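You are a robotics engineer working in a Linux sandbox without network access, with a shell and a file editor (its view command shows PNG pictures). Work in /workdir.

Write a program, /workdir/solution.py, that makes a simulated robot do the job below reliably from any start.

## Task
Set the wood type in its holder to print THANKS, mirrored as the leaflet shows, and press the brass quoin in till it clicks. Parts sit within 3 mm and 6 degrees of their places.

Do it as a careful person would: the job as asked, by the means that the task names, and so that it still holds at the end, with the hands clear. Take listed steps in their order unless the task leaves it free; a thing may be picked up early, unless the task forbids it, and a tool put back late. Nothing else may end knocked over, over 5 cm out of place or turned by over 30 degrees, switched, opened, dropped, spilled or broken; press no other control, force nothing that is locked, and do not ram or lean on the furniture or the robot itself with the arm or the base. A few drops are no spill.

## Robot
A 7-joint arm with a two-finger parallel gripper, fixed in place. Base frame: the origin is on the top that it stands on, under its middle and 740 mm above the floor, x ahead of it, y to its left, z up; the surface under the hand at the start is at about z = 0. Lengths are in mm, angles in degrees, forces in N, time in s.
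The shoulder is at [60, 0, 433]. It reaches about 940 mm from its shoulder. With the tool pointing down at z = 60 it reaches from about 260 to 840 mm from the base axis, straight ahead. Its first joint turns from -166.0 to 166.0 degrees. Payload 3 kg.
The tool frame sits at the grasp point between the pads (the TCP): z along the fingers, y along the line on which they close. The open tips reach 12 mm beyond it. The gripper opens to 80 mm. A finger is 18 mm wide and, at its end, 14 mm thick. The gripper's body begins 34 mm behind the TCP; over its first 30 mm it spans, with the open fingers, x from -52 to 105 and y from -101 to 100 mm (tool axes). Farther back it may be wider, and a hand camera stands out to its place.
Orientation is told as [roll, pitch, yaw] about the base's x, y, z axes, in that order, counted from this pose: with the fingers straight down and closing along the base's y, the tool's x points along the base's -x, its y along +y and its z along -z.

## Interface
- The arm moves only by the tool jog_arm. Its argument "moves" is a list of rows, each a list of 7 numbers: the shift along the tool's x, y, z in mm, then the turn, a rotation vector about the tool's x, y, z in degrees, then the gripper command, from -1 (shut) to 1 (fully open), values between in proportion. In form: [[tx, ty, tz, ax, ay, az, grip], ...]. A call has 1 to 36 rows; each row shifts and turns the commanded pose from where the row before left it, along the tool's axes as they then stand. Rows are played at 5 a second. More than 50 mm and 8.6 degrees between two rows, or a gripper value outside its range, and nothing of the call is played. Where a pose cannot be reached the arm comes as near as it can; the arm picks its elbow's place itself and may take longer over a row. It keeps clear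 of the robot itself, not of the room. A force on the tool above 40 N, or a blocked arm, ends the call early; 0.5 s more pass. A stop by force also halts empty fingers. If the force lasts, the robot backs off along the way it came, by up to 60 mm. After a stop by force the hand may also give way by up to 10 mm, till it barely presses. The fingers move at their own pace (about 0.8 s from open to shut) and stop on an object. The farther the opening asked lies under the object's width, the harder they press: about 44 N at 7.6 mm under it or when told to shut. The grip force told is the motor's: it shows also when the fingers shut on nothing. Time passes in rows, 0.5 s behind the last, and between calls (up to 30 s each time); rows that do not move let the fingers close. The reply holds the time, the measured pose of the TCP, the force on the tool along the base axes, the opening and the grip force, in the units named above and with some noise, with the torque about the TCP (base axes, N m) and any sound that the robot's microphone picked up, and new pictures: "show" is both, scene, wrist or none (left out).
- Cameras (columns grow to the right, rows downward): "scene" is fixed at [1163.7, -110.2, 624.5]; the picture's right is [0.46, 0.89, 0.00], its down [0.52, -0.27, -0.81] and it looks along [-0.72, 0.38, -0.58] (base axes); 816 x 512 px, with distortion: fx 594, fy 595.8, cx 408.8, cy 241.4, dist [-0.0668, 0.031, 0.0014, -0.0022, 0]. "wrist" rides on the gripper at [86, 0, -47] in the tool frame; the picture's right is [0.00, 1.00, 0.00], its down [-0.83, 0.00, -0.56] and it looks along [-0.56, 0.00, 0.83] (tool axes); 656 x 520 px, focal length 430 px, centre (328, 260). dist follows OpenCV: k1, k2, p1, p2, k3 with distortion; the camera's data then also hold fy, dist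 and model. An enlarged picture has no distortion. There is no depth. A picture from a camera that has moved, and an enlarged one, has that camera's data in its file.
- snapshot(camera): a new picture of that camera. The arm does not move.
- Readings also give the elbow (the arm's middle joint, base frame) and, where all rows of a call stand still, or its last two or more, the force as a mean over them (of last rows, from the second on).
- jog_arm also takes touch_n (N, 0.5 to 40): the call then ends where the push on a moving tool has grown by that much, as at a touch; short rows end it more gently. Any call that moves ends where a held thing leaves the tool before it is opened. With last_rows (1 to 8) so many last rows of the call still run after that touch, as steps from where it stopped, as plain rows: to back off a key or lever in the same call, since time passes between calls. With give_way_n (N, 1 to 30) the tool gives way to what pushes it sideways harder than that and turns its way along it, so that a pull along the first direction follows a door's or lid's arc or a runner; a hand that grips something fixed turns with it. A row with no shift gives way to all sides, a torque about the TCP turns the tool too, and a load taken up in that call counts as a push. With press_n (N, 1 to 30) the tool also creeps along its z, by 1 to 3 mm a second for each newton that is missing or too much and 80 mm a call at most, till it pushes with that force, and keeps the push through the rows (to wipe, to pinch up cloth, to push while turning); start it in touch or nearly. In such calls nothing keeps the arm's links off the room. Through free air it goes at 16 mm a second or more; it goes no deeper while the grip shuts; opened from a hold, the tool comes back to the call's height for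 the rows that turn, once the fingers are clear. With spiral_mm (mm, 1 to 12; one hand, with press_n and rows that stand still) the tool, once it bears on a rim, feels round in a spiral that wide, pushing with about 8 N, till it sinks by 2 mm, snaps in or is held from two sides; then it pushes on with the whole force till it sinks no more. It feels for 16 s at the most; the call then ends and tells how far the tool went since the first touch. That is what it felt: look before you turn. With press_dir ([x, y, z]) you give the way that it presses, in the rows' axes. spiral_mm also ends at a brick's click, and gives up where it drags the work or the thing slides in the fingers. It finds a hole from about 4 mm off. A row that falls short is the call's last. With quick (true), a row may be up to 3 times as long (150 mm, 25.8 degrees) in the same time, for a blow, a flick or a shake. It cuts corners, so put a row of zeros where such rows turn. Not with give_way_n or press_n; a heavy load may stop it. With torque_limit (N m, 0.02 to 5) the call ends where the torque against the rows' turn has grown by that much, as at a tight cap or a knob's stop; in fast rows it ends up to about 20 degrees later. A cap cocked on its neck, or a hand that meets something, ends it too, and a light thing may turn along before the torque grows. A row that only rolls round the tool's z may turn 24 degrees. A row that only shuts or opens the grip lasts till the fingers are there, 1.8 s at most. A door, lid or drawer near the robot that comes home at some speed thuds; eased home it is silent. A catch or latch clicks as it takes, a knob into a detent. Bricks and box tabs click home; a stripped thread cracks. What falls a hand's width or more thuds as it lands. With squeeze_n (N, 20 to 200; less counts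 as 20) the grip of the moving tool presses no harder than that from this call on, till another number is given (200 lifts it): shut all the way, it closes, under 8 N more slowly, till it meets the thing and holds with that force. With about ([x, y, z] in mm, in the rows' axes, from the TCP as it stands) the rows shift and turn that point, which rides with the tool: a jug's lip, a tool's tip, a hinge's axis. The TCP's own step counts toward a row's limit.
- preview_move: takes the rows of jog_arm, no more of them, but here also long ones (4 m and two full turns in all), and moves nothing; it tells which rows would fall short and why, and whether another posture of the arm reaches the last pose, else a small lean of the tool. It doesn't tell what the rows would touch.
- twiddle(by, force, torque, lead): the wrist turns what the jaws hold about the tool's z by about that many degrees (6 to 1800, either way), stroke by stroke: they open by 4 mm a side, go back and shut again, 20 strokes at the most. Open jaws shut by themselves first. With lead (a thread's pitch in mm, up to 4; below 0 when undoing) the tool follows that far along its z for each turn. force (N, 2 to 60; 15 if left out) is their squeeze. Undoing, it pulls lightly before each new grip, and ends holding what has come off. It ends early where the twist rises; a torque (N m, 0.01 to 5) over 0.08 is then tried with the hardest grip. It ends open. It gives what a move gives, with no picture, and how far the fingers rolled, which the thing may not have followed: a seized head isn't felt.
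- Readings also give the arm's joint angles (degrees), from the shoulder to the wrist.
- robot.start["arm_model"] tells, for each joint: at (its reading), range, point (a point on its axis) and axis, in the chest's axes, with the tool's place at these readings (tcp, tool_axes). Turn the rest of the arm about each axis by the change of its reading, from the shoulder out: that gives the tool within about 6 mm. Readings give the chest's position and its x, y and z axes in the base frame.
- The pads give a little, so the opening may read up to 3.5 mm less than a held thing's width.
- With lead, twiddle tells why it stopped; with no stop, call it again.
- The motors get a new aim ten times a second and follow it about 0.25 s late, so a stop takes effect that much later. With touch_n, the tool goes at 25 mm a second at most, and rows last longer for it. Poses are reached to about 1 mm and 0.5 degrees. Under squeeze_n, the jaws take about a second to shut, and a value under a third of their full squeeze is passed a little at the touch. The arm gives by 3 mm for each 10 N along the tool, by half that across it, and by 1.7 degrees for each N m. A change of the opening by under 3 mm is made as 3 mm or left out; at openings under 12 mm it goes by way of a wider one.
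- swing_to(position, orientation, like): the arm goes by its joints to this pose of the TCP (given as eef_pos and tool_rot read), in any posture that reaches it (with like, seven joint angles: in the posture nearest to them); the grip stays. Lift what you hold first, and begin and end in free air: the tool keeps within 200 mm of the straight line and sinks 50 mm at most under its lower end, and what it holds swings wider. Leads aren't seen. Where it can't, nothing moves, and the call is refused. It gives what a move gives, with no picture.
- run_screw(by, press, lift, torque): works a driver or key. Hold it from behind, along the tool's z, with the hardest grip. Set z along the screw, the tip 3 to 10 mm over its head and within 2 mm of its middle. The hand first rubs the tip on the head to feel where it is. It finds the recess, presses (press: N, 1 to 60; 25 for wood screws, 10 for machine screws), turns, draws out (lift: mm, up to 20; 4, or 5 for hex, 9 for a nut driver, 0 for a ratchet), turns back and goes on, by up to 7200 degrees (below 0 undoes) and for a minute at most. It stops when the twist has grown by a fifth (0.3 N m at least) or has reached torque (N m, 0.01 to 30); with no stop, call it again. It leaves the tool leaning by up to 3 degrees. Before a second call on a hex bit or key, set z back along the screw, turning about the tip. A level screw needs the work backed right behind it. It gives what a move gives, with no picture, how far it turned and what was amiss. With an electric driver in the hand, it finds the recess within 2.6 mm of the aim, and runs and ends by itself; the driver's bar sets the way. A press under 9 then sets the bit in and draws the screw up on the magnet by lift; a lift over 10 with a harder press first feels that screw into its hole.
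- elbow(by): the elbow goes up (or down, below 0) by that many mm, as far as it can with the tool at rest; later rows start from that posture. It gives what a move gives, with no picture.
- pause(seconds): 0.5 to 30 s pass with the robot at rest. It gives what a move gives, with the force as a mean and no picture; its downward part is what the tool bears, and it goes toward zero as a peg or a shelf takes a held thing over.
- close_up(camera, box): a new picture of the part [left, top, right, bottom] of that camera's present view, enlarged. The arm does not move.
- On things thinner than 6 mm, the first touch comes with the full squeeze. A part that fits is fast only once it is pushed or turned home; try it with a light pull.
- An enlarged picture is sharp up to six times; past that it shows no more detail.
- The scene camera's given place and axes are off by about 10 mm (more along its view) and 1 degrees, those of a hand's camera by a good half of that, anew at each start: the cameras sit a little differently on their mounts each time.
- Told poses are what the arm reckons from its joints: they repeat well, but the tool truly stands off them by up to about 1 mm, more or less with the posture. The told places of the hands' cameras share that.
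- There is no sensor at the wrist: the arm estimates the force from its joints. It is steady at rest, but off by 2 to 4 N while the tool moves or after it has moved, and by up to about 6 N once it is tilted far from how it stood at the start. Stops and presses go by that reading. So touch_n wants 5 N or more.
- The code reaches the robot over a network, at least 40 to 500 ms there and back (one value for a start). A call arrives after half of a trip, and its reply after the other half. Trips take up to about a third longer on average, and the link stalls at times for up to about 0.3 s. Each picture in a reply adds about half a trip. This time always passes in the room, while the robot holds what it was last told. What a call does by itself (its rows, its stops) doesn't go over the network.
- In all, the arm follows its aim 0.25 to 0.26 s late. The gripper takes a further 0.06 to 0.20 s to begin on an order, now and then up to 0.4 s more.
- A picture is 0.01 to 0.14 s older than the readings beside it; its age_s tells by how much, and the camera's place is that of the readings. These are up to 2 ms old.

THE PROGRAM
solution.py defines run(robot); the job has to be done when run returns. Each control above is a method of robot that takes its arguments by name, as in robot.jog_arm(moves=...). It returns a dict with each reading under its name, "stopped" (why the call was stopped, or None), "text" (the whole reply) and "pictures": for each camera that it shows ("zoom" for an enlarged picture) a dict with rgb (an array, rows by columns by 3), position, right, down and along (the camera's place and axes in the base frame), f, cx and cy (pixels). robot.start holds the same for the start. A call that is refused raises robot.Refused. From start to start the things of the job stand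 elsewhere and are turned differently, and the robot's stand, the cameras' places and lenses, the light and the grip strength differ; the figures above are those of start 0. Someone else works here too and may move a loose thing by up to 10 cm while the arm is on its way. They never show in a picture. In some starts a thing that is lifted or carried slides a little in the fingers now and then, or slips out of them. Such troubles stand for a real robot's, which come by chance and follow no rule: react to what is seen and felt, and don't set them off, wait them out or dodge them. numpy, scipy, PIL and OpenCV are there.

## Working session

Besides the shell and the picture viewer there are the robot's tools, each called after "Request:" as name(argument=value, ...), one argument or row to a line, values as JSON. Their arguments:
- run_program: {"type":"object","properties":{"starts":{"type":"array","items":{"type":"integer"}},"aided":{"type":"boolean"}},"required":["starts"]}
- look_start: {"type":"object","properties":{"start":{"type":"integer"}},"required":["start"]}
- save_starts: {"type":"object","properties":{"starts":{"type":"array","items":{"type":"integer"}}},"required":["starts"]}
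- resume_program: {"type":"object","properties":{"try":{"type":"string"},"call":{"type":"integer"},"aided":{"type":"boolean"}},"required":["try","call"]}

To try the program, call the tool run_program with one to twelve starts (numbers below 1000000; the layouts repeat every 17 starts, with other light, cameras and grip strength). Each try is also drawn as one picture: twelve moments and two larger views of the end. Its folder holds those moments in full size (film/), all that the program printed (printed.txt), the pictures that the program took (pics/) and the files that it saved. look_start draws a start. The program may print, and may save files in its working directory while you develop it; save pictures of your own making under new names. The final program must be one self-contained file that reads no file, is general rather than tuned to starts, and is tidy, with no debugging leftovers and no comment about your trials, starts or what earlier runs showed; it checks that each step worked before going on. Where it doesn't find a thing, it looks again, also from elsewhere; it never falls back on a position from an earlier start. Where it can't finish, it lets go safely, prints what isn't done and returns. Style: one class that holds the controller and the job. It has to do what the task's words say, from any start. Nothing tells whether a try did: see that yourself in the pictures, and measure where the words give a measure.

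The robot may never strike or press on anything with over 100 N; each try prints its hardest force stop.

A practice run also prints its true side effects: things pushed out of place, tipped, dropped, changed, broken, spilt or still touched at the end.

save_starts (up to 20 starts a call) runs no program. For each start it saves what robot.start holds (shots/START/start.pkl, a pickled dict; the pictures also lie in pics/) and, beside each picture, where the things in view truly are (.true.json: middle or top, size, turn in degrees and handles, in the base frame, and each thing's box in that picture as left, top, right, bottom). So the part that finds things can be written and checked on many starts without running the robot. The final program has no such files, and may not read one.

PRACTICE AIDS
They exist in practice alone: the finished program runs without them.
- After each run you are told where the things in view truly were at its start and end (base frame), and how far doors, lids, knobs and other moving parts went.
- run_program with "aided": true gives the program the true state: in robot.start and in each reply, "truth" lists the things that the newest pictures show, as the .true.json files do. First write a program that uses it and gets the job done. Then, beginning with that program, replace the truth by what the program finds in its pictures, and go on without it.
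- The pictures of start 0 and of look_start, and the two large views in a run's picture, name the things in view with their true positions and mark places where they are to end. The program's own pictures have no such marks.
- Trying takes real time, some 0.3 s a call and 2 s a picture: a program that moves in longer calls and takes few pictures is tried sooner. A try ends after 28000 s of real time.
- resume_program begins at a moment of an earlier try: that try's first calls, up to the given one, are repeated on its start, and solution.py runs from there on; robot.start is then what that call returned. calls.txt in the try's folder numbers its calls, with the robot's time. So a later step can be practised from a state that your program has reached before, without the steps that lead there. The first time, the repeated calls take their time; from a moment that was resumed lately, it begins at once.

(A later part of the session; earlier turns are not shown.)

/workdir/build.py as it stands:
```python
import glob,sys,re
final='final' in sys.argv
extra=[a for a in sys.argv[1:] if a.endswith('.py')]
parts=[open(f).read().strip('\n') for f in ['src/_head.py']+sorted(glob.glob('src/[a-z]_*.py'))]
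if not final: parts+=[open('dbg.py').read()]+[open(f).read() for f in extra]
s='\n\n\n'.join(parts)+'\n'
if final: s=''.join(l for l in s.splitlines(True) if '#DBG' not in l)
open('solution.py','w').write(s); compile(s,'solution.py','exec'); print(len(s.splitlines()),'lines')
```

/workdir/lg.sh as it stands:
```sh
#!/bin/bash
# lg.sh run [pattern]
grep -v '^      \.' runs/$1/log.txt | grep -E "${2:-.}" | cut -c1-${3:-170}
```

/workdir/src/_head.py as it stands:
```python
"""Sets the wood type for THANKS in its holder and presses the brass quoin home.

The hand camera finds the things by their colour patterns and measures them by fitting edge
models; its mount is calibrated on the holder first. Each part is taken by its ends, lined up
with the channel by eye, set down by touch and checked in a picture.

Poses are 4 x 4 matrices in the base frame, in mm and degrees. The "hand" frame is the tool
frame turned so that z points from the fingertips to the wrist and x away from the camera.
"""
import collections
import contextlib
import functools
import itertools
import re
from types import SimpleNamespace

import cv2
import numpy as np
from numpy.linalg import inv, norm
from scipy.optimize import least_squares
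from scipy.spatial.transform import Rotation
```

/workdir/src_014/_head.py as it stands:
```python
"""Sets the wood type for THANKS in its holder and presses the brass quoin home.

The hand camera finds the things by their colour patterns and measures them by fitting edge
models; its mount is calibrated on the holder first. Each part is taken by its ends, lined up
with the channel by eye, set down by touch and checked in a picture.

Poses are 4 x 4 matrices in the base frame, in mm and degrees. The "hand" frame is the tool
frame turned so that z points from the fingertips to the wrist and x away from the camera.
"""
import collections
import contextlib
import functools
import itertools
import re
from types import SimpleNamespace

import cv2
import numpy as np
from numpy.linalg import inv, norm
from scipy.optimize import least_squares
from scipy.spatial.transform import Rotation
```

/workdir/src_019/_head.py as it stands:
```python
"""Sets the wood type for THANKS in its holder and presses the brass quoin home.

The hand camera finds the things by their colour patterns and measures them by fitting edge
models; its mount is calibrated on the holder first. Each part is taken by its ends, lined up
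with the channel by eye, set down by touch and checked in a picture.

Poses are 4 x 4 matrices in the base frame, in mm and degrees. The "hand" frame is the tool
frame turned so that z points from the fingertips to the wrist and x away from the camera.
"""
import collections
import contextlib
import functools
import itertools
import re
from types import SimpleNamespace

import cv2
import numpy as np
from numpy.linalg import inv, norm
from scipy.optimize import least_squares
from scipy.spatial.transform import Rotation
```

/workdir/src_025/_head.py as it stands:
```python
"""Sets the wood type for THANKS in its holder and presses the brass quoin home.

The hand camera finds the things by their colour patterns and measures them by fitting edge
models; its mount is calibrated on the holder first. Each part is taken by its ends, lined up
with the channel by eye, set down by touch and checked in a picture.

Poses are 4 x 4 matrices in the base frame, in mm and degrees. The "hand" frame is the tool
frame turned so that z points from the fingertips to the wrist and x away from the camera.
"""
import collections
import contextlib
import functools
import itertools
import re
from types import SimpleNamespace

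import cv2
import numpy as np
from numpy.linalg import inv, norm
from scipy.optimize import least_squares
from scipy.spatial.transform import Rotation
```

Request:
run_program(
  starts=[5100,5101,5102,5103,5104,5105,5106,5107,5108],
)

```text
start 5100: the program ran to its end; ended at 332 s after 231 calls; force stops 0; side effects: none; picture: runs/030_start5100/film.png
truly, at the start (base frame, mm): iron type holder middle [533.0, 275.0, 11.0], turned -90.0 degrees; letter t block middle [291.0, 242.0, 18.0], turned 36.0 degrees; letter h block middle [718.0, 191.0, 18.0], turned 10.0 degrees; letter a block middle [249.0, 316.0, 18.0], turned 25.0 degrees; letter n block middle [184.0, 280.0, 18.0], turned 35.0 degrees; letter k block middle [712.0, 279.0, 18.0], turned 3.0 degrees; letter s block middle [813.0, 204.0, 18.0], turned 5.0 degrees; brass quoin middle [762.0, 228.0, 17.0], turned 8.0 degrees
truly, at the end (base frame, mm): iron type holder middle [533.0, 275.0, 11.0], turned -90.0 degrees; letter t block middle [533.0, 198.0, 24.0], turned -90.0 degrees; letter h block middle [533.0, 224.0, 24.0], turned 90.0 degrees; letter a block middle [533.0, 253.0, 24.0], turned -90.0 degrees; letter n block middle [533.0, 282.0, 24.0], turned -90.0 degrees; letter k block middle [533.0, 309.0, 24.0], turned -90.0 degrees; letter s block middle [534.0, 335.0, 24.0], turned -90.0 degrees; brass quoin middle [534.0, 356.0, 23.0], turned 89.0 degrees; wood type leaflet middle [496.0, 550.0, 133.0], turned 5.0 degrees; quoin tray middle [760.0, 239.0, 8.0], turned 8.0 degrees; letter y block middle [794.0, 290.0, 18.0], turned 11.0 degrees; wood type tray middle [240.0, 261.0, 8.0], turned 31.0 degrees; letter e block middle [226.0, 206.0, 18.0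], turned 28.0 degrees
THANKS is set and the quoin has clicked.

start 5101: the program ran to its end; ended at 350 s after 270 calls; force stops 0; side effects: none; picture: runs/030_start5101/film.png
truly, at the start (base frame, mm): iron type holder middle [509.0, -169.0, 11.0], turned -102.0 degrees; letter t block middle [331.0, -75.0, 18.0], turned -13.0 degrees; letter h block middle [623.0, -407.0, 18.0], turned -31.0 degrees; letter a block middle [360.0, 5.0, 18.0], turned -24.0 degrees; letter n block middle [290.0, 31.0, 18.0], turned -14.0 degrees; letter k block middle [676.0, -337.0, 18.0], turned -38.0 degrees; letter s block middle [703.0, -459.0, 18.0], turned -36.0 degrees; brass quoin middle [680.0, -408.0, 17.0], turned -33.0 degrees; letter e block middle [262.0, -49.0, 18.0], turned -21.0 degrees; wood type tray middle [312.0, -23.0, 8.0], turned -18.0 degrees; wood type leaflet middle [698.0, -15.0, 133.0], turned -40.0 degrees
truly, at the end (base frame, mm): iron type holder middle [509.0, -169.0, 11.0], turned -102.0 degrees; letter t block middle [493.0, -244.0, 24.0], turned -102.0 degrees; letter h block middle [498.0, -218.0, 24.0], turned -102.0 degrees; letter a block middle [504.0, -190.0, 24.0], turned -102.0 degrees; letter n block middle [510.0, -162.0, 24.0], turned -102.0 degrees; letter k block middle [516.0, -135.0, 24.0], turned -102.0 degrees; letter s block middle [521.0, -110.0, 24.0], turned -102.0 degrees; brass quoin middle [526.0, -89.0, 23.0], turned -102.0 degrees; wood type leaflet middle [698.0, -15.0, 133.0], turned -40.0 degrees; wood type tray middle [312.0, -23.0, 8.0], turned -18.0 degrees; letter e block middle [262.0, -49.0, 18.0], turned -21.0 degrees; quoin tray middle [686.0, -398.0, 8.0], turned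 -33.0 degrees; letter y block middle [745.0, -381.0, 18.0], turned -30.0 degrees
Setback: the S is not where it was.
THANKS is set and the quoin has clicked.

start 5102: the program ran to its end; ended at 458 s after 339 calls; force stops 0; side effects: none; picture: runs/030_start5102/film.png
truly, at the start (base frame, mm): iron type holder middle [501.0, -200.0, 11.0], turned 28.0 degrees; letter t block middle [387.0, -71.0, 18.0], turned -17.0 degrees; letter h block middle [606.0, -322.0, 18.0], turned -46.0 degrees; letter a block middle [420.0, 7.0, 18.0], turned -28.0 degrees; letter n block middle [352.0, 38.0, 18.0], turned -18.0 degrees; letter k block middle [674.0, -268.0, 18.0], turned -53.0 degrees; letter s block middle [670.0, -393.0, 18.0], turned -51.0 degrees; brass quoin middle [660.0, -338.0, 17.0], turned -48.0 degrees; wood type leaflet middle [651.0, 57.0, 133.0], turned -44.0 degrees; wood type tray middle [371.0, -18.0, 8.0], turned -22.0 degrees; letter e block middle [319.0, -41.0, 18.0], turned -25.0 degrees
truly, at the end (base frame, mm): iron type holder middle [501.0, -200.0, 11.0], turned 28.0 degrees; letter t block middle [569.0, -164.0, 24.0], turned 28.0 degrees; letter h block middle [546.0, -176.0, 24.0], turned 28.0 degrees; letter a block middle [520.0, -190.0, 24.0], turned 28.0 degrees; letter n block middle [495.0, -203.0, 24.0], turned 28.0 degrees; letter k block middle [471.0, -216.0, 24.0], turned 28.0 degrees; letter s block middle [448.0, -228.0, 24.0], turned -152.0 degrees; brass quoin middle [429.0, -237.0, 23.0], turned 27.0 degrees; quoin tray middle [669.0, -330.0, 8.0], turned -48.0 degrees; wood type leaflet middle [651.0, 57.0, 133.0], turned -44.0 degrees; wood type tray middle [371.0, -18.0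, 8.0], turned -22.0 degrees; letter y block middle [730.0, -328.0, 18.0], turned -45.0 degrees; letter e block middle [319.0, -41.0, 18.0], turned -25.0 degrees
Setback: the S is not in the fingers any more.
Setback: the S is not in the fingers any more.
THANKS is set and the quoin has clicked.

start 5103: the program ran to its end; ended at 298 s after 229 calls; force stops 0; side effects: none; picture: runs/030_start5103/film.png
truly, at the start (base frame, mm): iron type holder middle [455.0, 310.0, 11.0], turned -79.0 degrees; letter t block middle [220.0, 182.0, 18.0], turned -5.0 degrees; letter h block middle [671.0, 240.0, 18.0], turned 25.0 degrees; letter a block middle [237.0, 265.0, 18.0], turned -16.0 degrees; letter n block middle [165.0, 281.0, 18.0], turned -6.0 degrees; letter k block middle [642.0, 322.0, 18.0], turned 18.0 degrees; letter s block middle [759.0, 277.0, 18.0], turned 20.0 degrees; brass quoin middle [703.0, 286.0, 17.0], turned 23.0 degrees; wood type leaflet middle [418.0, 545.0, 133.0], turned 0.0 degrees; quoin tray middle [699.0, 297.0, 8.0], turned 23.0 degrees; letter y block middle [717.0, 355.0, 18.0], turned 26.0 degrees; wood type tray middle [194.0, 230.0, 8.0], turned -10.0 degrees; letter e block middle [148.0, 197.0, 18.0], turned -13.0 degrees
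truly, at the end (base frame, mm): iron type holder middle [455.0, 310.0, 11.0], turned -79.0 degrees; letter t block middle [469.0, 235.0, 24.0], turned -79.0 degrees; letter h block middle [464.0, 260.0, 24.0], turned 101.0 degrees; letter a block middle [459.0, 288.0, 24.0], turned -79.0 degrees; letter n block middle [454.0, 317.0, 24.0], turned 101.0 degrees; letter k block middle [449.0, 343.0, 24.0], turned -79.0 degrees; letter s block middle [444.0, 368.0, 24.0], turned 101.0 degrees; brass quoin middle [440.0, 390.0, 23.0], turned 101.0 degrees; wood type leaflet middle [418.0, 545.0, 133.0], turned 0.0 degrees; quoin tray middle [699.0, 297.0, 8.0], turned 23.0 degrees; letter y block middle [717.0, 355.0, 18.0], turned 26.0 degrees; wood type tray middle [194.0, 230.0, 8.0], turned -10.0 degrees; letter e block middle [148.0, 197.0, 18.0], turned -13.0 degrees
THANKS is set and the quoin has clicked.

start 5104: the program ran to its end; ended at 327 s after 228 calls; force stops 0; side effects: none; picture: runs/030_start5104/film.png
truly, at the start (base frame, mm): iron type holder middle [467.0, 336.0, 11.0], turned -173.0 degrees; letter t block middle [251.0, 275.0, 18.0], turned 26.0 degrees; letter h block middle [694.0, 235.0, 18.0], turned 8.0 degrees; letter a block middle [223.0, 355.0, 18.0], turned 15.0 degrees; letter n block middle [153.0, 331.0, 18.0], turned 25.0 degrees; letter k block middle [690.0, 322.0, 18.0], turned 1.0 degrees; letter s block middle [789.0, 245.0, 18.0], turned 3.0 degrees; brass quoin middle [738.0, 270.0, 17.0], turned 6.0 degrees; wood type tray middle [204.0, 303.0, 8.0], turned 21.0 degrees; wood type leaflet middle [454.0, 543.0, 133.0], turned -1.0 degrees; letter e block middle [181.0, 251.0, 18.0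], turned 18.0 degrees
truly, at the end (base frame, mm): iron type holder middle [467.0, 336.0, 11.0], turned -173.0 degrees; letter t block middle [390.0, 327.0, 24.0], turned -173.0 degrees; letter h block middle [416.0, 330.0, 24.0], turned 7.0 degrees; letter a block middle [444.0, 334.0, 24.0], turned -173.0 degrees; letter n block middle [473.0, 337.0, 24.0], turned 7.0 degrees; letter k block middle [500.0, 340.0, 24.0], turned -173.0 degrees; letter s block middle [526.0, 343.0, 24.0], turned 7.0 degrees; brass quoin middle [547.0, 345.0, 23.0], turned 7.0 degrees; wood type leaflet middle [454.0, 543.0, 133.0], turned -1.0 degrees; wood type tray middle [204.0, 303.0, 8.0], turned 21.0 degrees; letter e block middle [181.0, 251.0, 18.0], turned 18.0 degrees; quoin tray middle [737.0, 282.0, 8.0], turned 6.0 degrees; letter y block middle [772.0, 332.0, 18.0], turned 9.0 degrees
THANKS is set and the quoin has clicked.

start 5105: the program ran to its end; ended at 413 s after 318 calls; force stops 1, the hardest at 40 N; side effects: none; picture: runs/030_start5105/film.png
truly, at the start (base frame, mm): iron type holder middle [539.0, 244.0, 11.0], turned 51.0 degrees; letter t block middle [691.0, 377.0, 18.0], turned -123.0 degrees; letter h block middle [377.0, 138.0, 18.0], turned -123.0 degrees; letter a block middle [757.0, 323.0, 18.0], turned -134.0 degrees; letter n block middle [805.0, 379.0, 18.0], turned -124.0 degrees; letter k block middle [445.0, 83.0, 18.0], turned -130.0 degrees; letter s block middle [322.0, 60.0, 18.0], turned -128.0 degrees; brass quoin middle [374.0, 81.0, 17.0], turned -125.0 degrees
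truly, at the end (base frame, mm): iron type holder middle [539.0, 244.0, 11.0], turned 51.0 degrees; letter t block middle [588.0, 304.0, 24.0], turned 51.0 degrees; letter h block middle [571.0, 284.0, 24.0], turned -129.0 degrees; letter a block middle [553.0, 261.0, 24.0], turned 51.0 degrees; letter n block middle [535.0, 239.0, 24.0], turned -129.0 degrees; letter k block middle [517.0, 218.0, 24.0], turned 51.0 degrees; letter s block middle [501.0, 198.0, 24.0], turned -129.0 degrees; brass quoin middle [487.0, 182.0, 23.0], turned -129.0 degrees; wood type tray middle [746.0, 377.0, 8.0], turned -128.0 degrees; letter e block middle [739.0, 433.0, 18.0], turned -131.0 degrees; wood type leaflet middle [715.0, 19.0, 133.0], turned -136.0 degrees; quoin tray middle [384.0, 75.0, 8.0], turned -125.0 degrees; letter y block middle [398.0, 15.0, 18.0], turned -122.0 degrees
Setback: the T is not where it was.
THANKS is set and the quoin has clicked.

start 5106: the program ran to its end; ended at 487 s after 294 calls; force stops 0; side effects: none; picture: runs/030_start5106/film.png
truly, at the start (base frame, mm): iron type holder middle [512.0, 268.0, 11.0], turned -69.0 degrees; letter t block middle [336.0, 257.0, 18.0], turned 27.0 degrees; letter h block middle [685.0, 201.0, 18.0], turned 11.0 degrees; letter a block middle [307.0, 337.0, 18.0], turned 16.0 degrees; letter n block middle [237.0, 312.0, 18.0], turned 26.0 degrees; letter k block middle [676.0, 288.0, 18.0], turned 4.0 degrees; letter s block middle [779.0, 217.0, 18.0], turned 6.0 degrees; brass quoin middle [727.0, 238.0, 17.0], turned 9.0 degrees
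truly, at the end (base frame, mm): iron type holder middle [512.0, 268.0, 11.0], turned -69.0 degrees; letter t block middle [539.0, 196.0, 24.0], turned -69.0 degrees; letter h block middle [530.0, 221.0, 24.0], turned -69.0 degrees; letter a block middle [520.0, 247.0, 24.0], turned -69.0 degrees; letter n block middle [509.0, 274.0, 24.0], turned 111.0 degrees; letter k block middle [499.0, 300.0, 24.0], turned -69.0 degrees; letter s block middle [490.0, 324.0, 24.0], turned -69.0 degrees; brass quoin middle [483.0, 344.0, 23.0], turned -69.0 degrees; quoin tray middle [725.0, 250.0, 8.0], turned 9.0 degrees; letter y block middle [757.0, 302.0, 18.0], turned 12.0 degrees; wood type tray middle [289.0, 284.0, 8.0], turned 22.0 degrees; letter e block middle [266.0, 232.0, 18.0], turned 19.0 degrees; wood type leaflet middle [479.0, 540.0, 133.0], turned 1.0 degrees
Setback: the quoin is not in the fingers any more.
THANKS is set and the quoin has clicked.

start 5107: the program ran to its end; ended at 389 s after 268 calls; force stops 0; side effects: none; picture: runs/030_start5107/film.png
truly, at the start (base frame, mm): iron type holder middle [597.0, -159.0, 11.0], turned -150.0 degrees; letter t block middle [338.0, -75.0, 18.0], turned -32.0 degrees; letter h block middle [668.0, -368.0, 18.0], turned -43.0 degrees; letter a block middle [391.0, -8.0, 18.0], turned -43.0 degrees; letter n block middle [333.0, 39.0, 18.0], turned -33.0 degrees; letter k block middle [734.0, -311.0, 18.0], turned -50.0 degrees; letter s block middle [736.0, -436.0, 18.0], turned -48.0 degrees; brass quoin middle [723.0, -381.0, 17.0], turned -45.0 degrees; wood type tray middle [337.0, -20.0, 8.0], turned -37.0 degrees; letter e block middle [281.0, -28.0, 18.0], turned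 -40.0 degrees; wood type leaflet middle [742.0, 49.0, 133.0], turned -43.0 degrees
truly, at the end (base frame, mm): iron type holder middle [597.0, -160.0, 11.0], turned -150.0 degrees; letter t block middle [531.0, -198.0, 24.0], turned -150.0 degrees; letter h block middle [553.0, -185.0, 24.0], turned 30.0 degrees; letter a block middle [578.0, -171.0, 24.0], turned -150.0 degrees; letter n block middle [603.0, -156.0, 24.0], turned 30.0 degrees; letter k block middle [627.0, -143.0, 24.0], turned -150.0 degrees; letter s block middle [649.0, -130.0, 24.0], turned 30.0 degrees; brass quoin middle [668.0, -119.0, 23.0], turned 30.0 degrees; wood type leaflet middle [742.0, 49.0, 133.0], turned -43.0 degrees; quoin tray middle [732.0, -373.0, 8.0], turned -45.0 degrees; letter y block middle [793.0, -369.0, 18.0], turned -42.0 degrees; wood type tray middle [337.0, -20.0, 8.0], turned -37.0 degrees; letter e block middle [281.0, -28.0, 18.0], turned -40.0 degrees
Setback: the views of the holder do not agree.
Setback: the K is not in the fingers any more.
THANKS is set and the quoin has clicked.

start 5108: the program ran to its end; ended at 320 s after 229 calls; force stops 1, the hardest at 40 N; side effects: none; picture: runs/030_start5108/film.png
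truly, at the start (base frame, mm): iron type holder middle [494.0, 231.0, 11.0], turned -87.0 degrees; letter t block middle [214.0, 276.0, 18.0], turned -2.0 degrees; letter h block middle [651.0, 271.0, 18.0], turned 0.0 degrees; letter a block middle [227.0, 360.0, 18.0], turned -13.0 degrees; letter n block middle [154.0, 372.0, 18.0], turned -3.0 degrees; letter k block middle [660.0, 357.0, 18.0], turned -7.0 degrees; letter s block middle [747.0, 267.0, 18.0], turned -5.0 degrees; brass quoin middle [700.0, 299.0, 17.0], turned -2.0 degrees; wood type tray middle [186.0, 323.0, 8.0], turned -7.0 degrees; letter e block middle [141.0, 288.0, 18.0], turned -10.0 degrees; wood type leaflet middle [437.0, 560.0, 133.0], turned 1.0 degrees
truly, at the end (base frame, mm): iron type holder middle [494.0, 231.0, 11.0], turned -87.0 degrees; letter t block middle [498.0, 154.0, 24.0], turned -87.0 degrees; letter h block middle [497.0, 180.0, 24.0], turned -87.0 degrees; letter a block middle [495.0, 209.0, 24.0], turned -87.0 degrees; letter n block middle [494.0, 238.0, 24.0], turned -87.0 degrees; letter k block middle [492.0, 265.0, 24.0], turned -87.0 degrees; letter s block middle [490.0, 290.0, 24.0], turned -86.0 degrees; brass quoin middle [489.0, 312.0, 23.0], turned -87.0 degrees; quoin tray middle [701.0, 311.0, 8.0], turned -2.0 degrees; wood type leaflet middle [437.0, 560.0, 133.0], turned 1.0 degrees; letter y block middle [742.0, 355.0, 18.0], turned 1.0 degrees; wood type tray middle [186.0, 323.0, 8.0], turned -7.0 degrees; letter e block middle [141.0, 288.0, 18.0], turned -10.0 degrees
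THANKS is set and the quoin has clicked.
```

```bash
cd /workdir; ls runs/030_start5108 | head; grep -v -E ' s (jog_arm|preview_move|pause|snapshot)$' runs/030_start5108/calls.txt runs/030_start5105/calls.txt | head; cp solution.py final_030.py; python3 build.py
```

```text
calls.txt
film
film.png
pics
printed.txt
solution.py
1490 lines
```

Request:
run_program(
  starts=[5108,5105,5107],
)

```text
start 5108: the program ran to its end; ended at 440 s after 326 calls; force stops 0; side effects: none; picture: runs/031_start5108/film.png
truly, at the start (base frame, mm): iron type holder middle [494.0, 231.0, 11.0], turned -87.0 degrees; letter t block middle [214.0, 276.0, 18.0], turned -2.0 degrees; letter h block middle [651.0, 271.0, 18.0], turned 0.0 degrees; letter a block middle [227.0, 360.0, 18.0], turned -13.0 degrees; letter n block middle [154.0, 372.0, 18.0], turned -3.0 degrees; letter k block middle [660.0, 357.0, 18.0], turned -7.0 degrees; letter s block middle [747.0, 267.0, 18.0], turned -5.0 degrees; brass quoin middle [700.0, 299.0, 17.0], turned -2.0 degrees; wood type tray middle [186.0, 323.0, 8.0], turned -7.0 degrees; letter e block middle [141.0, 288.0, 18.0], turned -10.0 degrees; wood type leaflet middle [437.0, 560.0, 133.0], turned 1.0 degrees
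truly, at the end (base frame, mm): iron type holder middle [494.0, 231.0, 11.0], turned -87.0 degrees; letter t block middle [499.0, 154.0, 24.0], turned -87.0 degrees; letter h block middle [497.0, 180.0, 24.0], turned -87.0 degrees; letter a block middle [495.0, 209.0, 24.0], turned -87.0 degrees; letter n block middle [494.0, 238.0, 24.0], turned -87.0 degrees; letter k block middle [492.0, 265.0, 24.0], turned -87.0 degrees; letter s block middle [490.0, 290.0, 24.0], turned -87.0 degrees; brass quoin middle [489.0, 312.0, 23.0], turned -87.0 degrees; quoin tray middle [701.0, 311.0, 8.0], turned -2.0 degrees; wood type leaflet middle [437.0, 560.0, 133.0], turned 1.0 degrees; letter y block middle [742.0, 355.0, 18.0], turned 1.0 degrees; wood type tray middle [186.0, 323.0, 8.0], turned -7.0 degrees; letter e block middle [141.0, 288.0, 18.0], turned -10.0 degrees
Setback: the fingers met something beside the H.
Setback: the K does not sit right in the fingers.
Setback: the quoin is not in the fingers any more.
THANKS is set and the quoin has clicked.

start 5105: the program ran to its end; ended at 402 s after 319 calls; force stops 0; side effects: none; picture: runs/031_start5105/film.png
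truly, at the start (base frame, mm): iron type holder middle [539.0, 244.0, 11.0], turned 51.0 degrees; letter t block middle [691.0, 377.0, 18.0], turned -123.0 degrees; letter h block middle [377.0, 138.0, 18.0], turned -123.0 degrees; letter a block middle [757.0, 323.0, 18.0], turned -134.0 degrees; letter n block middle [805.0, 379.0, 18.0], turned -124.0 degrees; letter k block middle [445.0, 83.0, 18.0], turned -130.0 degrees; letter s block middle [322.0, 60.0, 18.0], turned -128.0 degrees; brass quoin middle [374.0, 81.0, 17.0], turned -125.0 degrees
truly, at the end (base frame, mm): iron type holder middle [539.0, 244.0, 11.0], turned 51.0 degrees; letter t block middle [587.0, 304.0, 24.0], turned 51.0 degrees; letter h block middle [571.0, 284.0, 24.0], turned -129.0 degrees; letter a block middle [553.0, 262.0, 24.0], turned 51.0 degrees; letter n block middle [534.0, 239.0, 24.0], turned -129.0 degrees; letter k block middle [517.0, 218.0, 24.0], turned 51.0 degrees; letter s block middle [501.0, 198.0, 24.0], turned -129.0 degrees; brass quoin middle [487.0, 181.0, 23.0], turned -129.0 degrees; wood type tray middle [746.0, 377.0, 8.0], turned -128.0 degrees; letter e block middle [739.0, 433.0, 18.0], turned -131.0 degrees; wood type leaflet middle [715.0, 19.0, 133.0], turned -136.0 degrees; quoin tray middle [384.0, 74.0, 8.0], turned -125.0 degrees; letter y block middle [398.0, 15.0, 18.0], turned -122.0 degrees
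Setback: the T is not where it was.
THANKS is set and the quoin has clicked.

start 5107: the program ran to its end; ended at 323 s after 230 calls; force stops 0; side effects: none; picture: runs/031_start5107/film.png
truly, at the start (base frame, mm): iron type holder middle [597.0, -159.0, 11.0], turned -150.0 degrees; letter t block middle [338.0, -75.0, 18.0], turned -32.0 degrees; letter h block middle [668.0, -368.0, 18.0], turned -43.0 degrees; letter a block middle [391.0, -8.0, 18.0], turned -43.0 degrees; letter n block middle [333.0, 39.0, 18.0], turned -33.0 degrees; letter k block middle [734.0, -311.0, 18.0], turned -50.0 degrees; letter s block middle [736.0, -436.0, 18.0], turned -48.0 degrees; brass quoin middle [723.0, -381.0, 17.0], turned -45.0 degrees; wood type tray middle [337.0, -20.0, 8.0], turned -37.0 degrees; letter e block middle [281.0, -28.0, 18.0], turned -40.0 degrees; wood type leaflet middle [742.0, 49.0, 133.0], turned -43.0 degrees
truly, at the end (base frame, mm): iron type holder middle [597.0, -159.0, 11.0], turned -150.0 degrees; letter t block middle [531.0, -198.0, 24.0], turned -150.0 degrees; letter h block middle [553.0, -185.0, 24.0], turned 30.0 degrees; letter a block middle [578.0, -171.0, 24.0], turned -150.0 degrees; letter n block middle [603.0, -156.0, 24.0], turned 30.0 degrees; letter k block middle [627.0, -143.0, 24.0], turned -150.0 degrees; letter s block middle [649.0, -130.0, 24.0], turned -150.0 degrees; brass quoin middle [668.0, -119.0, 23.0], turned 30.0 degrees; wood type leaflet middle [742.0, 49.0, 133.0], turned -43.0 degrees; quoin tray middle [732.0, -373.0, 8.0], turned -45.0 degrees; letter y block middle [793.0, -369.0, 18.0], turned -42.0 degrees; wood type tray middle [337.0, -20.0, 8.0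], turned -37.0 degrees; letter e block middle [281.0, -28.0, 18.0], turned -40.0 degrees
THANKS is set and the quoin has clicked.
```

```bash
cd /workdir; ./lg.sh 031_start5108 '.' 170 | grep -v ' row \|part [EY]' | sed -n '/plan H/,/plan S/p' | head -70
```

```text
97s p12 plan H 0 0.00 2 [0.0 0.0 22.5 -180.0 0.0] pick [651.4 269.2 29.0 180.0] put [497.0 179.1 34.5 93.4]
104s p13   hover fit 0.90 180 [-0.6 -0.3 -0.7 -0.0 -0.1 -0.1] <650.9 268.9 5.8 y-0.0> 0.16
107s p13 SETBACK the fingers met something beside the H
112s p14   holder 0.82 <494.4 229.4 0.0 y-86.2>
112s p14   holder fit 0.93 609 [-0.2 0.0 -0.0 -0.0 -0.0 -0.4]
116s p15   part H 0.94 0.93 <659.9 304.2 5.8 y0.6> 0.04
116s p15   part K 0.94 0.96 <660.5 355.5 6.2 y-7.0> 0.06
116s p15   part S 0.90 0.98 <747.2 265.7 6.5 y175.3> 0.02
116s p15   part quoin 0.95 0.92 <700.4 297.3 6.2 y178.1> 0.02
116s p15   tray 0.98 <700.9 309.7 6.0 y-2.0>
116s p15 plan H 3 16.00 1 [0.0 0.0 22.5 -270.0 0.0] pick [659.8 304.2 28.3 90.6] put [659.8 304.2 28.3 90.6]
125s p16   hover fit 0.93 189 [-0.2 -0.2 0.3 -0.2 0.0 0.2] <659.6 303.9 6.1 y0.8> 0.24
128s p16   at pick [0.2 -0.3 0.6 0.2 -0.2 0.2]
131s p16 set down H [655.5 150.2 22.9 90.0 1.0 0.0] 0.00
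145s p17   holder 0.73 <494.4 229.6 0.0 y-86.2>
145s p17   holder fit 0.96 607 [0.4 0.0 0.0 -0.0 -0.0 -0.3]
149s p18   part H 0.95 0.75 <655.5 149.8 1.3 y-0.4> 0.05
149s p18   part S 0.85 0.99 <746.9 265.0 6.9 y174.9> 0.07
149s p18   part quoin 0.56 0.21 <698.7 275.1 6.2 y-15.0> 0.00
149s p18 plan H 0 0.00 2 [0.0 0.0 22.5 0.0 0.0] pick [655.5 149.8 23.8 -0.4] put [497.1 179.0 34.5 -86.6]
157s p19   hover fit 0.97 180 [0.1 0.2 -1.0 0.0 0.1 0.1] <655.7 150.0 0.3 y-0.3> 0.16
160s p19   at pick [0.0 -0.6 0.2 0.2 -0.0 -0.2]
168s p20   held fit 1.00 1.00 34 [0.1 -0.1 -0.2 -0.0 0.3 0.0] [0.1 -0.1 -0.2 -0.0 0.3 0.0]
168s p20   holder fit 0.79 284 [0.7 -0.2 0.0 0.0 -0.0 0.0]
171s p20   off [-3.3 -0.2 12.9 0.3 -0.0 -0.2]
173s p20   depth 0 [-3.1 0.4 0.4 0.1 -0.5 -0.1]
175s p20   slid [-0.8 0.5 0.7 0.2 -0.3 -0.1]
177s p20   slid [-0.9 0.4 0.9 0.3 0.0 0.0]
184s p21   holder 0.82 <494.2 228.4 0.0 y-86.2>
184s p21   holder fit 0.93 672 [-1.0 -0.0 -0.0 -0.0 0.0 -0.3]
184s p21 plan A 0 0.00 2 [0.0 0.0 22.5 -180.0 0.0] pick [226.8 358.8 28.8 166.7] put [495.1 207.9 34.5 93.4]
196s p22   hover fit 0.99 178 [0.4 -0.1 0.0 -0.0 -0.1 -0.0] <227.2 358.6 6.3 y-13.3> 0.19
199s p22   at pick [0.0 -0.2 -0.3 0.3 -0.0 -0.1]
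206s p23   held fit 0.69 0.71 42 [0.6 0.2 -0.0 0.0 -0.1 0.0] [0.6 0.2 -0.0 0.0 -0.2 0.0]
206s p23   holder fit 0.82 355 [-0.2 -0.1 -0.6 0.1 -0.0 -0.1]
210s p23   off [-3.4 -0.4 12.6 -0.0 0.2 0.1]
212s p23   depth 0 [-3.5 0.6 0.3 -0.0 0.2 0.1]
214s p23   slid [0.7 0.4 1.1 0.1 0.4 0.1]
221s p24   holder 0.72 <494.0 229.7 0.0 y-86.2>
221s p24   holder fit 0.93 720 [0.5 0.3 0.0 -0.0 -0.0 -0.3]
221s p24 plan N 0 0.00 2 [0.0 0.0 22.5 0.0 0.0] pick [153.9 371.2 29.0 176.7] put [493.6 236.8 34.5 93.4]
228s p25   hover fit 0.97 176 [-0.2 -0.1 -0.5 -0.0 0.3 -0.0] <154.0 371.3 6.0 y176.7> 0.27
231s p25   at pick [-0.6 -0.9 0.4 -0.1 0.1 0.2]
239s p26   held fit 1.00 1.00 34 [-0.2 -0.2 -0.4 0.0 0.2 -0.0] [-0.2 -0.2 -0.4 0.0 0.2 -0.0]
239s p26   holder fit 0.83 350 [0.2 -0.4 0.1 -0.0 0.0 0.0]
242s p26   off [-3.7 0.2 13.2 -0.2 0.0 -0.3]
244s p26   depth 0 [-4.4 1.0 0.0 -0.2 -0.0 0.2]
247s p26   slid [0.5 0.6 0.2 -0.2 0.1 0.1]
254s p27   holder 0.72 <493.9 229.0 0.0 y-86.2>
254s p27   holder fit 0.90 788 [-0.3 0.4 -0.2 -0.0 -0.0 -0.3]
254s p27 plan K 0 0.00 2 [0.0 0.0 22.5 -180.0 0.0] pick [660.5 355.5 28.7 173.0] put [491.8 264.3 34.3 93.5]
260s p28   hover fit 0.93 185 [-0.5 0.2 -0.7 0.0 -0.2 0.1] <660.0 355.8 5.5 y-6.8> 0.15
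264s p28   at pick [0.0 -0.9 -1.0 0.5 -0.1 0.3]
271s p29   held fit 0.35 0.25 34 [0.3 0.2 0.0 0.0 0.7 0.0] [0.0 0.3 -10.2 0.0 1.0 0.0]
271s p29 SETBACK the K does not sit right in the fingers
271s p29 set down K [379.5 262.2 22.7 90.0 1.0 0.0] 0.00
285s p30   holder 0.72 <494.3 229.4 0.0 y-86.2>
285s p30   holder fit 0.91 790 [0.2 0.0 0.0 -0.0 -0.0 -0.3]
289s p31   part K 0.92 0.83 <378.8 262.3 2.3 y-90.2> 0.05
289s p31 plan K 0 0.00 2 [0.0 0.0 22.5 -180.0 0.0] pick [378.8 262.3 24.8 89.8] put [491.9 264.0 34.5 93.4]
294s p32   hover fit 0.88 185 [-0.1 0.4 -2.2 0.0 -0.1 0.2] <379.1 262.3 0.1 y-90.1> 0.18
298s p32   at pick [0.0 -0.7 0.8 -0.0 -0.1 -0.2]
304s p33   held fit 0.63 0.20 35 [0.0 0.2 -0.9 0.0 -0.4 0.0] [0.1 0.2 -11.1 -0.0 -0.3 0.0]
304s p33   holder fit 0.74 421 [-0.2 -0.2 -0.3 0.0 -0.0 -0.0]
307s p33   off [-3.5 0.5 13.3 0.3 0.2 -0.2]
308s p33   off [-3.8 -0.1 13.2 -0.5 0.1 0.3]
310s p33   depth 0 [-3.0 0.6 1.3 -0.1 -0.2 -0.2]
312s p33   slid [1.4 0.6 1.2 0.1 -0.0 -0.2]
319s p34   holder 0.72 <494.2 229.4 0.0 y-86.2>
319s p34   holder fit 0.89 846 [0.0 0.2 -0.2 -0.0 -0.0 -0.3]
```

```bash
cd /workdir; awk '{d=$2-p; p=$2; printf "%s:%s:%.1f ", $1, substr($4,1,2), d} END{print ""}' runs/030_start5108/calls.txt | fold -w 200; grep -h 'force' runs/02[6-9]*/log.txt runs/031*/log.txt | cut -c1-250 | head
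```

```text
1:jo:1.9 2:sn:0.1 3:pr:15.1 4:jo:2.7 5:pa:1.1 6:sn:0.1 7:pr:1.1 8:jo:2.5 9:pa:1.1 10:sn:0.1 11:pr:0.4 12:jo:3.6 13:pa:1.1 14:sn:0.1 15:pr:0.5 16:jo:3.4 17:pa:1.1 18:sn:0.1 19:pr:0.4 20:jo:3.7 21:pa:1.
1 22:sn:0.1 23:pr:0.5 24:jo:3.6 25:pa:1.1 26:sn:0.1 27:pr:4.6 28:jo:2.5 29:pa:1.2 30:sn:0.1 31:pr:2.0 32:jo:3.0 33:pa:1.1 34:sn:0.2 35:pr:1.9 36:jo:2.6 37:pa:1.3 38:sn:0.1 39:pr:1.2 40:pr:0.1 41:jo:5.
8 42:pa:1.2 43:sn:0.1 44:jo:1.3 45:jo:1.6 46:jo:1.7 47:jo:1.4 48:pr:0.1 49:pr:0.2 50:jo:3.2 51:pa:1.1 52:sn:0.1 53:jo:1.4 54:jo:1.4 55:jo:2.2 56:jo:2.4 57:jo:1.8 58:jo:1.2 59:jo:1.3 60:pr:0.1 61:jo:2.
0 62:pa:1.1 63:sn:0.1 64:pr:1.1 65:pr:0.1 66:jo:4.2 67:pa:1.2 68:sn:0.1 69:jo:1.4 70:jo:1.6 71:jo:1.8 72:jo:1.5 73:pr:0.1 74:pr:0.1 75:jo:3.2 76:pa:1.2 77:sn:0.1 78:jo:1.5 79:jo:1.4 80:jo:1.0 81:jo:2.
0 82:jo:2.1 83:jo:1.6 84:jo:1.3 85:jo:1.2 86:pr:0.1 87:jo:1.8 88:pa:1.1 89:sn:0.1 90:pr:1.5 91:pr:0.1 92:jo:7.9 93:jo:1.4 94:pa:1.1 95:sn:0.1 96:jo:1.4 97:jo:1.7 98:jo:1.8 99:jo:1.4 100:pr:0.1 101:pr:
0.2 102:jo:3.0 103:jo:1.1 104:pa:1.1 105:sn:0.1 106:jo:1.7 107:jo:1.7 108:jo:2.0 109:jo:2.3 110:jo:1.6 111:jo:1.2 112:jo:1.3 113:pr:0.1 114:jo:1.8 115:pa:1.1 116:sn:0.1 117:pr:1.8 118:pr:0.2 119:jo:4.
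0 120:pa:1.1 121:sn:0.1 122:jo:1.4 123:jo:1.6 124:jo:1.8 125:jo:2.0 126:pr:0.1 127:pr:0.1 128:jo:3.5 129:pa:1.1 130:sn:0.1 131:jo:1.3 132:jo:1.6 133:jo:2.1 134:jo:2.2 135:jo:2.0 136:jo:1.3 137:jo:1.2 
138:pr:0.1 139:jo:1.8 140:pa:1.1 141:sn:0.1 142:pr:1.1 143:pr:0.1 144:jo:4.1 145:pa:1.1 146:sn:0.1 147:jo:1.4 148:jo:1.6 149:jo:1.8 150:jo:1.4 151:pr:0.1 152:pr:0.2 153:jo:3.0 154:pa:1.1 155:sn:0.1 15
6:jo:1.5 157:jo:1.5 158:jo:1.9 159:jo:2.5 160:jo:1.6 161:jo:1.2 162:jo:1.3 163:pr:0.1 164:jo:1.8 165:pa:1.1 166:sn:0.3 167:pr:1.2 168:pr:0.1 169:jo:4.1 170:pa:1.1 171:sn:0.1 172:jo:1.4 173:jo:1.6 174:
jo:1.8 175:jo:1.5 176:pr:0.1 177:pr:0.1 178:jo:3.3 179:pa:1.2 180:sn:0.1 181:jo:1.6 182:jo:1.4 183:jo:1.9 184:jo:2.2 185:jo:2.1 186:jo:1.2 187:jo:1.2 188:pr:0.2 189:jo:1.8 190:pa:1.1 191:sn:0.1 192:pr
:1.3 193:pr:0.1 194:jo:4.0 195:pa:1.1 196:sn:0.2 197:jo:1.3 198:jo:1.6 199:jo:1.9 200:jo:1.4 201:pr:0.2 202:pr:0.2 203:jo:3.2 204:pa:1.2 205:sn:0.1 206:jo:1.5 207:jo:1.6 208:jo:2.1 209:jo:1.6 210:jo:1
.2 211:jo:1.2 212:pr:0.2 213:jo:1.8 214:pa:1.1 215:sn:0.1 216:pr:1.1 217:pr:0.1 218:jo:1.8 219:pa:1.2 220:sn:0.1 221:jo:1.4 222:jo:2.6 223:jo:2.4 224:jo:2.4 225:jo:1.9 226:pr:0.1 227:jo:1.8 228:pa:1.1
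 229:sn:0.2 
104s p11   depth 0 [-3.8 -0.4 0.8 -0.1 -0.0 0.1] spiral time_s: 104.4 eef_pos: [494.0, -239.9, 35.3] tool_rot: [-0.1, 0.0, -101.7] wrist_force: [-0.2, 0.3, 1.2] mean force: [-1.24, 1.51, 6.92] wrist_torque: [-0.06, -0.08, -0.05] grip_width: 41.0 grip
177s p17   depth 0 [-3.5 -1.2 -0.1 -0.1 -0.0 0.3] spiral time_s: 177.0 eef_pos: [504.7, -186.0, 34.4] tool_rot: [-0.1, 0.0, -101.5] wrist_force: [-0.5, 2.1, 2.6] mean force: [-1.71, 1.72, 6.82] wrist_torque: [-0.23, -0.03, -0.1] grip_width: 41.0 grip
250s p23   depth 0 [-3.6 -0.8 0.4 -0.5 -0.2 0.2] spiral time_s: 250.1 eef_pos: [516.6, -130.5, 34.9] tool_rot: [0.5, 0.2, 78.2] wrist_force: [-1.4, -0.5, 1.7] mean force: [-1.81, 0.34, 6.44] wrist_torque: [0.16, -0.2, 0.01] grip_width: 41.0 grip_forc
286s p26   depth 0 [-3.2 -0.5 0.4 -0.3 0.2 0.1] spiral time_s: 286.0 eef_pos: [521.9, -106.2, 36.1] tool_rot: [0.3, 7.8, 78.2] wrist_force: [0.3, 0.6, 1.5] mean force: [-1.37, 0.4, 7.45] wrist_torque: [-0.1, 0.08, 0.01] grip_width: 41.0 grip_force: 3
107s p11   depth 0 [-3.4 -0.4 0.5 0.2 0.2 -0.1] spiral time_s: 106.8 eef_pos: [497.5, -234.9, 35.2] tool_rot: [-0.2, -0.2, 53.9] wrist_force: [-0.8, 0.7, 0.6] mean force: [-1.82, 1.26, 7.32] wrist_torque: [-0.24, -0.15, 0.31] grip_width: 41.2 grip_fo
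269s p23   depth 0 [-3.0 -0.9 0.5 -0.1 0.4 -1.0] spiral time_s: 268.6 eef_pos: [562.3, -145.1, 35.4] tool_rot: [0.1, -0.4, 53.1] wrist_force: [0.8, -0.5, 0.1] mean force: [-0.56, 0.56, 7.44] wrist_torque: [0.13, -0.05, 0.14] grip_width: 41.2 grip_for
305s p26   depth 0 [-2.9 -0.3 0.2 -0.1 -0.4 0.2] spiral time_s: 304.7 eef_pos: [577.9, -124.5, 35.2] tool_rot: [0.1, 0.4, 54.2] wrist_force: [0.2, 1.0, 0.3] mean force: [-0.68, 0.93, 5.29] wrist_torque: [-0.19, -0.03, 0.06] grip_width: 41.2 grip_forc
```

```bash
cd /workdir; cat > solution.py <<'EOF'
def run(robot):
    r = robot.start
    print(r["time_s"], r["stopped"], r.get("heard"), r["eef_pos"], r["wrist_force"], r["grip_width"])
EOF
```

```text
(no output)
```

Request:
resume_program(
  try="030_start5108",
  call=224,
)

```text
start 5108: the program ran to its end; ended at 315 s after 0 calls; force stops 1, the hardest at 40 N; side effects: wt quoin is still touched; picture: runs/032_start5108/film.png
truly, at the start (base frame, mm): iron type holder middle [494.0, 231.0, 11.0], turned -87.0 degrees; letter t block middle [214.0, 276.0, 18.0], turned -2.0 degrees; letter h block middle [651.0, 271.0, 18.0], turned 0.0 degrees; letter a block middle [227.0, 360.0, 18.0], turned -13.0 degrees; letter n block middle [154.0, 372.0, 18.0], turned -3.0 degrees; letter k block middle [660.0, 357.0, 18.0], turned -7.0 degrees; letter s block middle [747.0, 267.0, 18.0], turned -5.0 degrees; brass quoin middle [700.0, 299.0, 17.0], turned -2.0 degrees; wood type tray middle [186.0, 323.0, 8.0], turned -7.0 degrees; letter e block middle [141.0, 288.0, 18.0], turned -10.0 degrees; wood type leaflet middle [437.0, 560.0, 133.0], turned 1.0 degrees
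truly, at the end (base frame, mm): iron type holder middle [494.0, 231.0, 11.0], turned -87.0 degrees; letter t block middle [498.0, 154.0, 24.0], turned -87.0 degrees; letter h block middle [497.0, 180.0, 24.0], turned -87.0 degrees; letter a block middle [495.0, 209.0, 24.0], turned -87.0 degrees; letter n block middle [494.0, 238.0, 24.0], turned -87.0 degrees; letter k block middle [492.0, 265.0, 24.0], turned -87.0 degrees; letter s block middle [490.0, 290.0, 24.0], turned -86.0 degrees; brass quoin middle [489.0, 312.0, 23.0], turned -87.0 degrees; quoin tray middle [701.0, 311.0, 8.0], turned -2.0 degrees; wood type leaflet middle [437.0, 560.0, 133.0], turned 1.0 degrees; letter y block middle [742.0, 355.0, 18.0], turned 1.0 degrees; wood type tray middle [186.0, 323.0, 8.0], turned -7.0 degrees; letter e block middle [141.0, 288.0, 18.0], turned -10.0 degrees
314.7 stopped in row 10: the force on the tool passed its limit at 40 N (the readings are from after the stop); the commanded pose is now the measured one snap [489.7, 314.1, 44.6] [0.8, -0.3, 1.3] 0.0
```

```bash
cd /workdir; cp final_030.py solution.py; grep -h ' pressed ' runs/02[3-9]*/log.txt runs/031*/log.txt | awk '{print $4}' | sort | uniq -c; for r in 031_start5105 029_start424; do grep -A9 ' top \[' runs/$r/log.txt | cut -c1-150; done; grep -n '' runs/030_start5108/calls.txt | sed -n '218,226p'
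```

```text
     39 20
      6 26
395s p43   top [-0.1 -0.7 1.6 0.2 0.5 0.0]
      . 397.7 [486.2, 179.5, 45.6] [0.0, 0.1, 50.8] F[-0.6, -1.1, 0.9] w0.0 g31.1 q[11, 39, 6, 135, -32, 7, -3]
398s p43    ! stopped in row 9: touch {'heard': 'snap'} F [-0.6, -1.1, 0.9] w 0.00
398s p43   pressed 20 [0.2 -0.7 0.4 -0.0 0.1 0.0]
      . 399.4 [485.9, 179.3, 93.6] [0.0, 0.1, 50.8] F[-0.5, 0.6, -1.9] w0.0 g30.9 q[6, 31, 11, 139, -29, 12, -6]
      . 401.2 [566.5, 279.8, 154.1] [0.5, 34.0, 50.6] F[-0.9, -2.5, 0.2] w79.5 g0.1 q[20, 48, 15, 88, -20, 80, -7]
      . 402.3 [566.8, 279.5, 154.1] [0.4, 33.9, 50.6] F[-0.8, -2.5, 0.3] w79.5 g0.1 q[20, 48, 15, 88, -20, 79, -7]
402s p44   holder 0.75 <536.2 242.9 0.0 y51.3>
402s p44   holder fit 0.85 805 [2.8 -0.4 0.1 0.0 -0.0 -0.5]
402s p44   row T 1.00 [0.4 0.0 -0.3 -0.0 0.3 0.1]
332s p31   top [0.2 -0.3 1.8 0.1 0.1 -0.1]
      . 334.1 [561.2, 353.0, 46.0] [0.1, 0.2, 92.3] F[0.1, 0.5, 1.8] w0.0 g17.3 q[22, 52, 12, 105, -22, 26, -42]
334s p31    ! stopped in row 10: touch {'heard': 'snap'} F [0.1, 0.5, 1.8] w 0.00
334s p31   pressed 20 [0.5 -0.7 1.0 0.1 0.2 -0.0]
      . 336.0 [560.5, 352.7, 93.8] [0.1, 0.1, 92.3] F[0.1, -2.0, 1.6] w0.0 g18.1 q[20, 45, 14, 109, -21, 29, -43]
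      . 338.0 [562.3, 311.6, 154.5] [-0.3, 33.6, 92.3] F[0.2, -1.1, 1.9] w79.6 g0.1 q[36, 42, 3, 99, -32, 65, -33]
      . 339.1 [562.3, 311.5, 154.4] [-0.3, 33.6, 92.3] F[0.1, -1.1, 2.1] w79.6 g0.0 q[36, 42, 3, 99, -32, 65, -33]
339s p32   holder 0.69 <563.9 270.5 0.0 y-87.5>
339s p32   holder fit 0.79 806 [3.0 0.4 0.4 0.0 0.0 -0.2]
339s p32   row T 0.96 [0.3 0.1 -0.2 -0.2 0.2 -0.0]
218:218 304.6 s jog_arm
219:219 305.8 s pause
220:220 305.9 s snapshot
221:221 307.3 s jog_arm
222:222 309.9 s jog_arm
223:223 312.3 s jog_arm
224:224 314.7 s jog_arm
225:225 316.6 s jog_arm
226:226 316.7 s preview_move
```

```bash
cd /workdir; cat > solution.py <<'EOF'
def run(robot):
    for force in (18, 21, 24, 27, 30):
        r = robot.jog_arm(moves=[[0, 0, 0, 0, 0, 0, -1]] * 10, press_n=force)
        print(force, r["time_s"], r["stopped"], r.get("heard"), r["eef_pos"], r["wrist_force"], r.get("mean force"))
        if r.get("heard"): break
    r = robot.jog_arm(moves=[[0, 0, -10, 0, 0, 0, -1]] * 4)
    print(r["time_s"], r["stopped"], r.get("heard"), r["eef_pos"], r["wrist_force"])
EOF
```

```text
(no output)
```

Request:
resume_program(
  try="030_start5108",
  call=222,
)

```text
start 5108: the program ran to its end; ended at 315 s after 3 calls; force stops 1, the hardest at 40 N; side effects: none; picture: runs/033_start5108/film.png
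truly, at the start (base frame, mm): iron type holder middle [494.0, 231.0, 11.0], turned -87.0 degrees; letter t block middle [214.0, 276.0, 18.0], turned -2.0 degrees; letter h block middle [651.0, 271.0, 18.0], turned 0.0 degrees; letter a block middle [227.0, 360.0, 18.0], turned -13.0 degrees; letter n block middle [154.0, 372.0, 18.0], turned -3.0 degrees; letter k block middle [660.0, 357.0, 18.0], turned -7.0 degrees; letter s block middle [747.0, 267.0, 18.0], turned -5.0 degrees; brass quoin middle [700.0, 299.0, 17.0], turned -2.0 degrees; wood type tray middle [186.0, 323.0, 8.0], turned -7.0 degrees; letter e block middle [141.0, 288.0, 18.0], turned -10.0 degrees; wood type leaflet middle [437.0, 560.0, 133.0], turned 1.0 degrees
truly, at the end (base frame, mm): iron type holder middle [494.0, 231.0, 11.0], turned -87.0 degrees; letter t block middle [498.0, 154.0, 24.0], turned -87.0 degrees; letter h block middle [497.0, 180.0, 24.0], turned -87.0 degrees; letter a block middle [495.0, 209.0, 24.0], turned -87.0 degrees; letter n block middle [494.0, 238.0, 24.0], turned -87.0 degrees; letter k block middle [492.0, 265.0, 24.0], turned -87.0 degrees; letter s block middle [490.0, 290.0, 24.0], turned -86.0 degrees; brass quoin middle [489.0, 312.0, 23.0], turned -87.0 degrees; quoin tray middle [701.0, 311.0, 8.0], turned -2.0 degrees; wood type leaflet middle [437.0, 560.0, 133.0], turned 1.0 degrees; letter y block middle [742.0, 355.0, 18.0], turned 1.0 degrees; wood type tray middle [186.0, 323.0, 8.0], turned -7.0 degrees; letter e block middle [141.0, 288.0, 18.0], turned -10.0 degrees
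18 312.6 None None [489.6, 314.3, 45.4] [-4.2, -6.2, 18.6] [-3.74, -5.81, 17.32]
21 313.8 stopped in row 3: the force on the tool passed its limit at 40 N (the readings are from after the stop); the commanded pose is now the measured one snap [489.8, 314.3, 45.2] [2.4, -0.4, 0.3] [-4.28, -6.26, 19.35]
315.2 None None [489.2, 313.7, 84.4] [1.8, 0.4, -2.5]
```

```bash
cd /workdir; cat > solution.py <<'EOF'
def run(robot):
    r = robot.start
    print(r["time_s"], r["stopped"], r.get("heard"), r["eef_pos"], r["wrist_force"], r["grip_width"])
EOF
tail -9 runs/030_start5105/calls.txt; python3 -c "
import cv2,numpy as np
ims=[cv2.resize(cv2.imread(f'runs/{r}/o{n:03d}.jpg'),(984,780)) for r,n in (('031_start5108',29),('031_start5108',33))]
cv2.imwrite('pics/m.png',np.hstack(ims))"; grep -h 'held fit' runs/02[5-9]*/log.txt runs/031*/log.txt | awk '{m=$5>$6?$5:$6; printf "%.1f %s\n", m-0.05, ($7<50?"few":"many")}' | sort | uniq -c
```

```text
310 402.5 s snapshot
311 403.9 s jog_arm
312 406.6 s jog_arm
313 408.6 s jog_arm
314 410.4 s jog_arm
315 410.4 s preview_move
316 412.2 s jog_arm
317 413.2 s pause
318 413.3 s snapshot
      1 0.3 few
      1 0.3 many
      3 0.4 many
     19 0.5 many
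      2 0.6 few
     72 0.6 many
      5 0.7 few
     80 0.7 many
      2 0.8 few
     87 0.8 many
      5 0.9 few
     13 0.9 many
```

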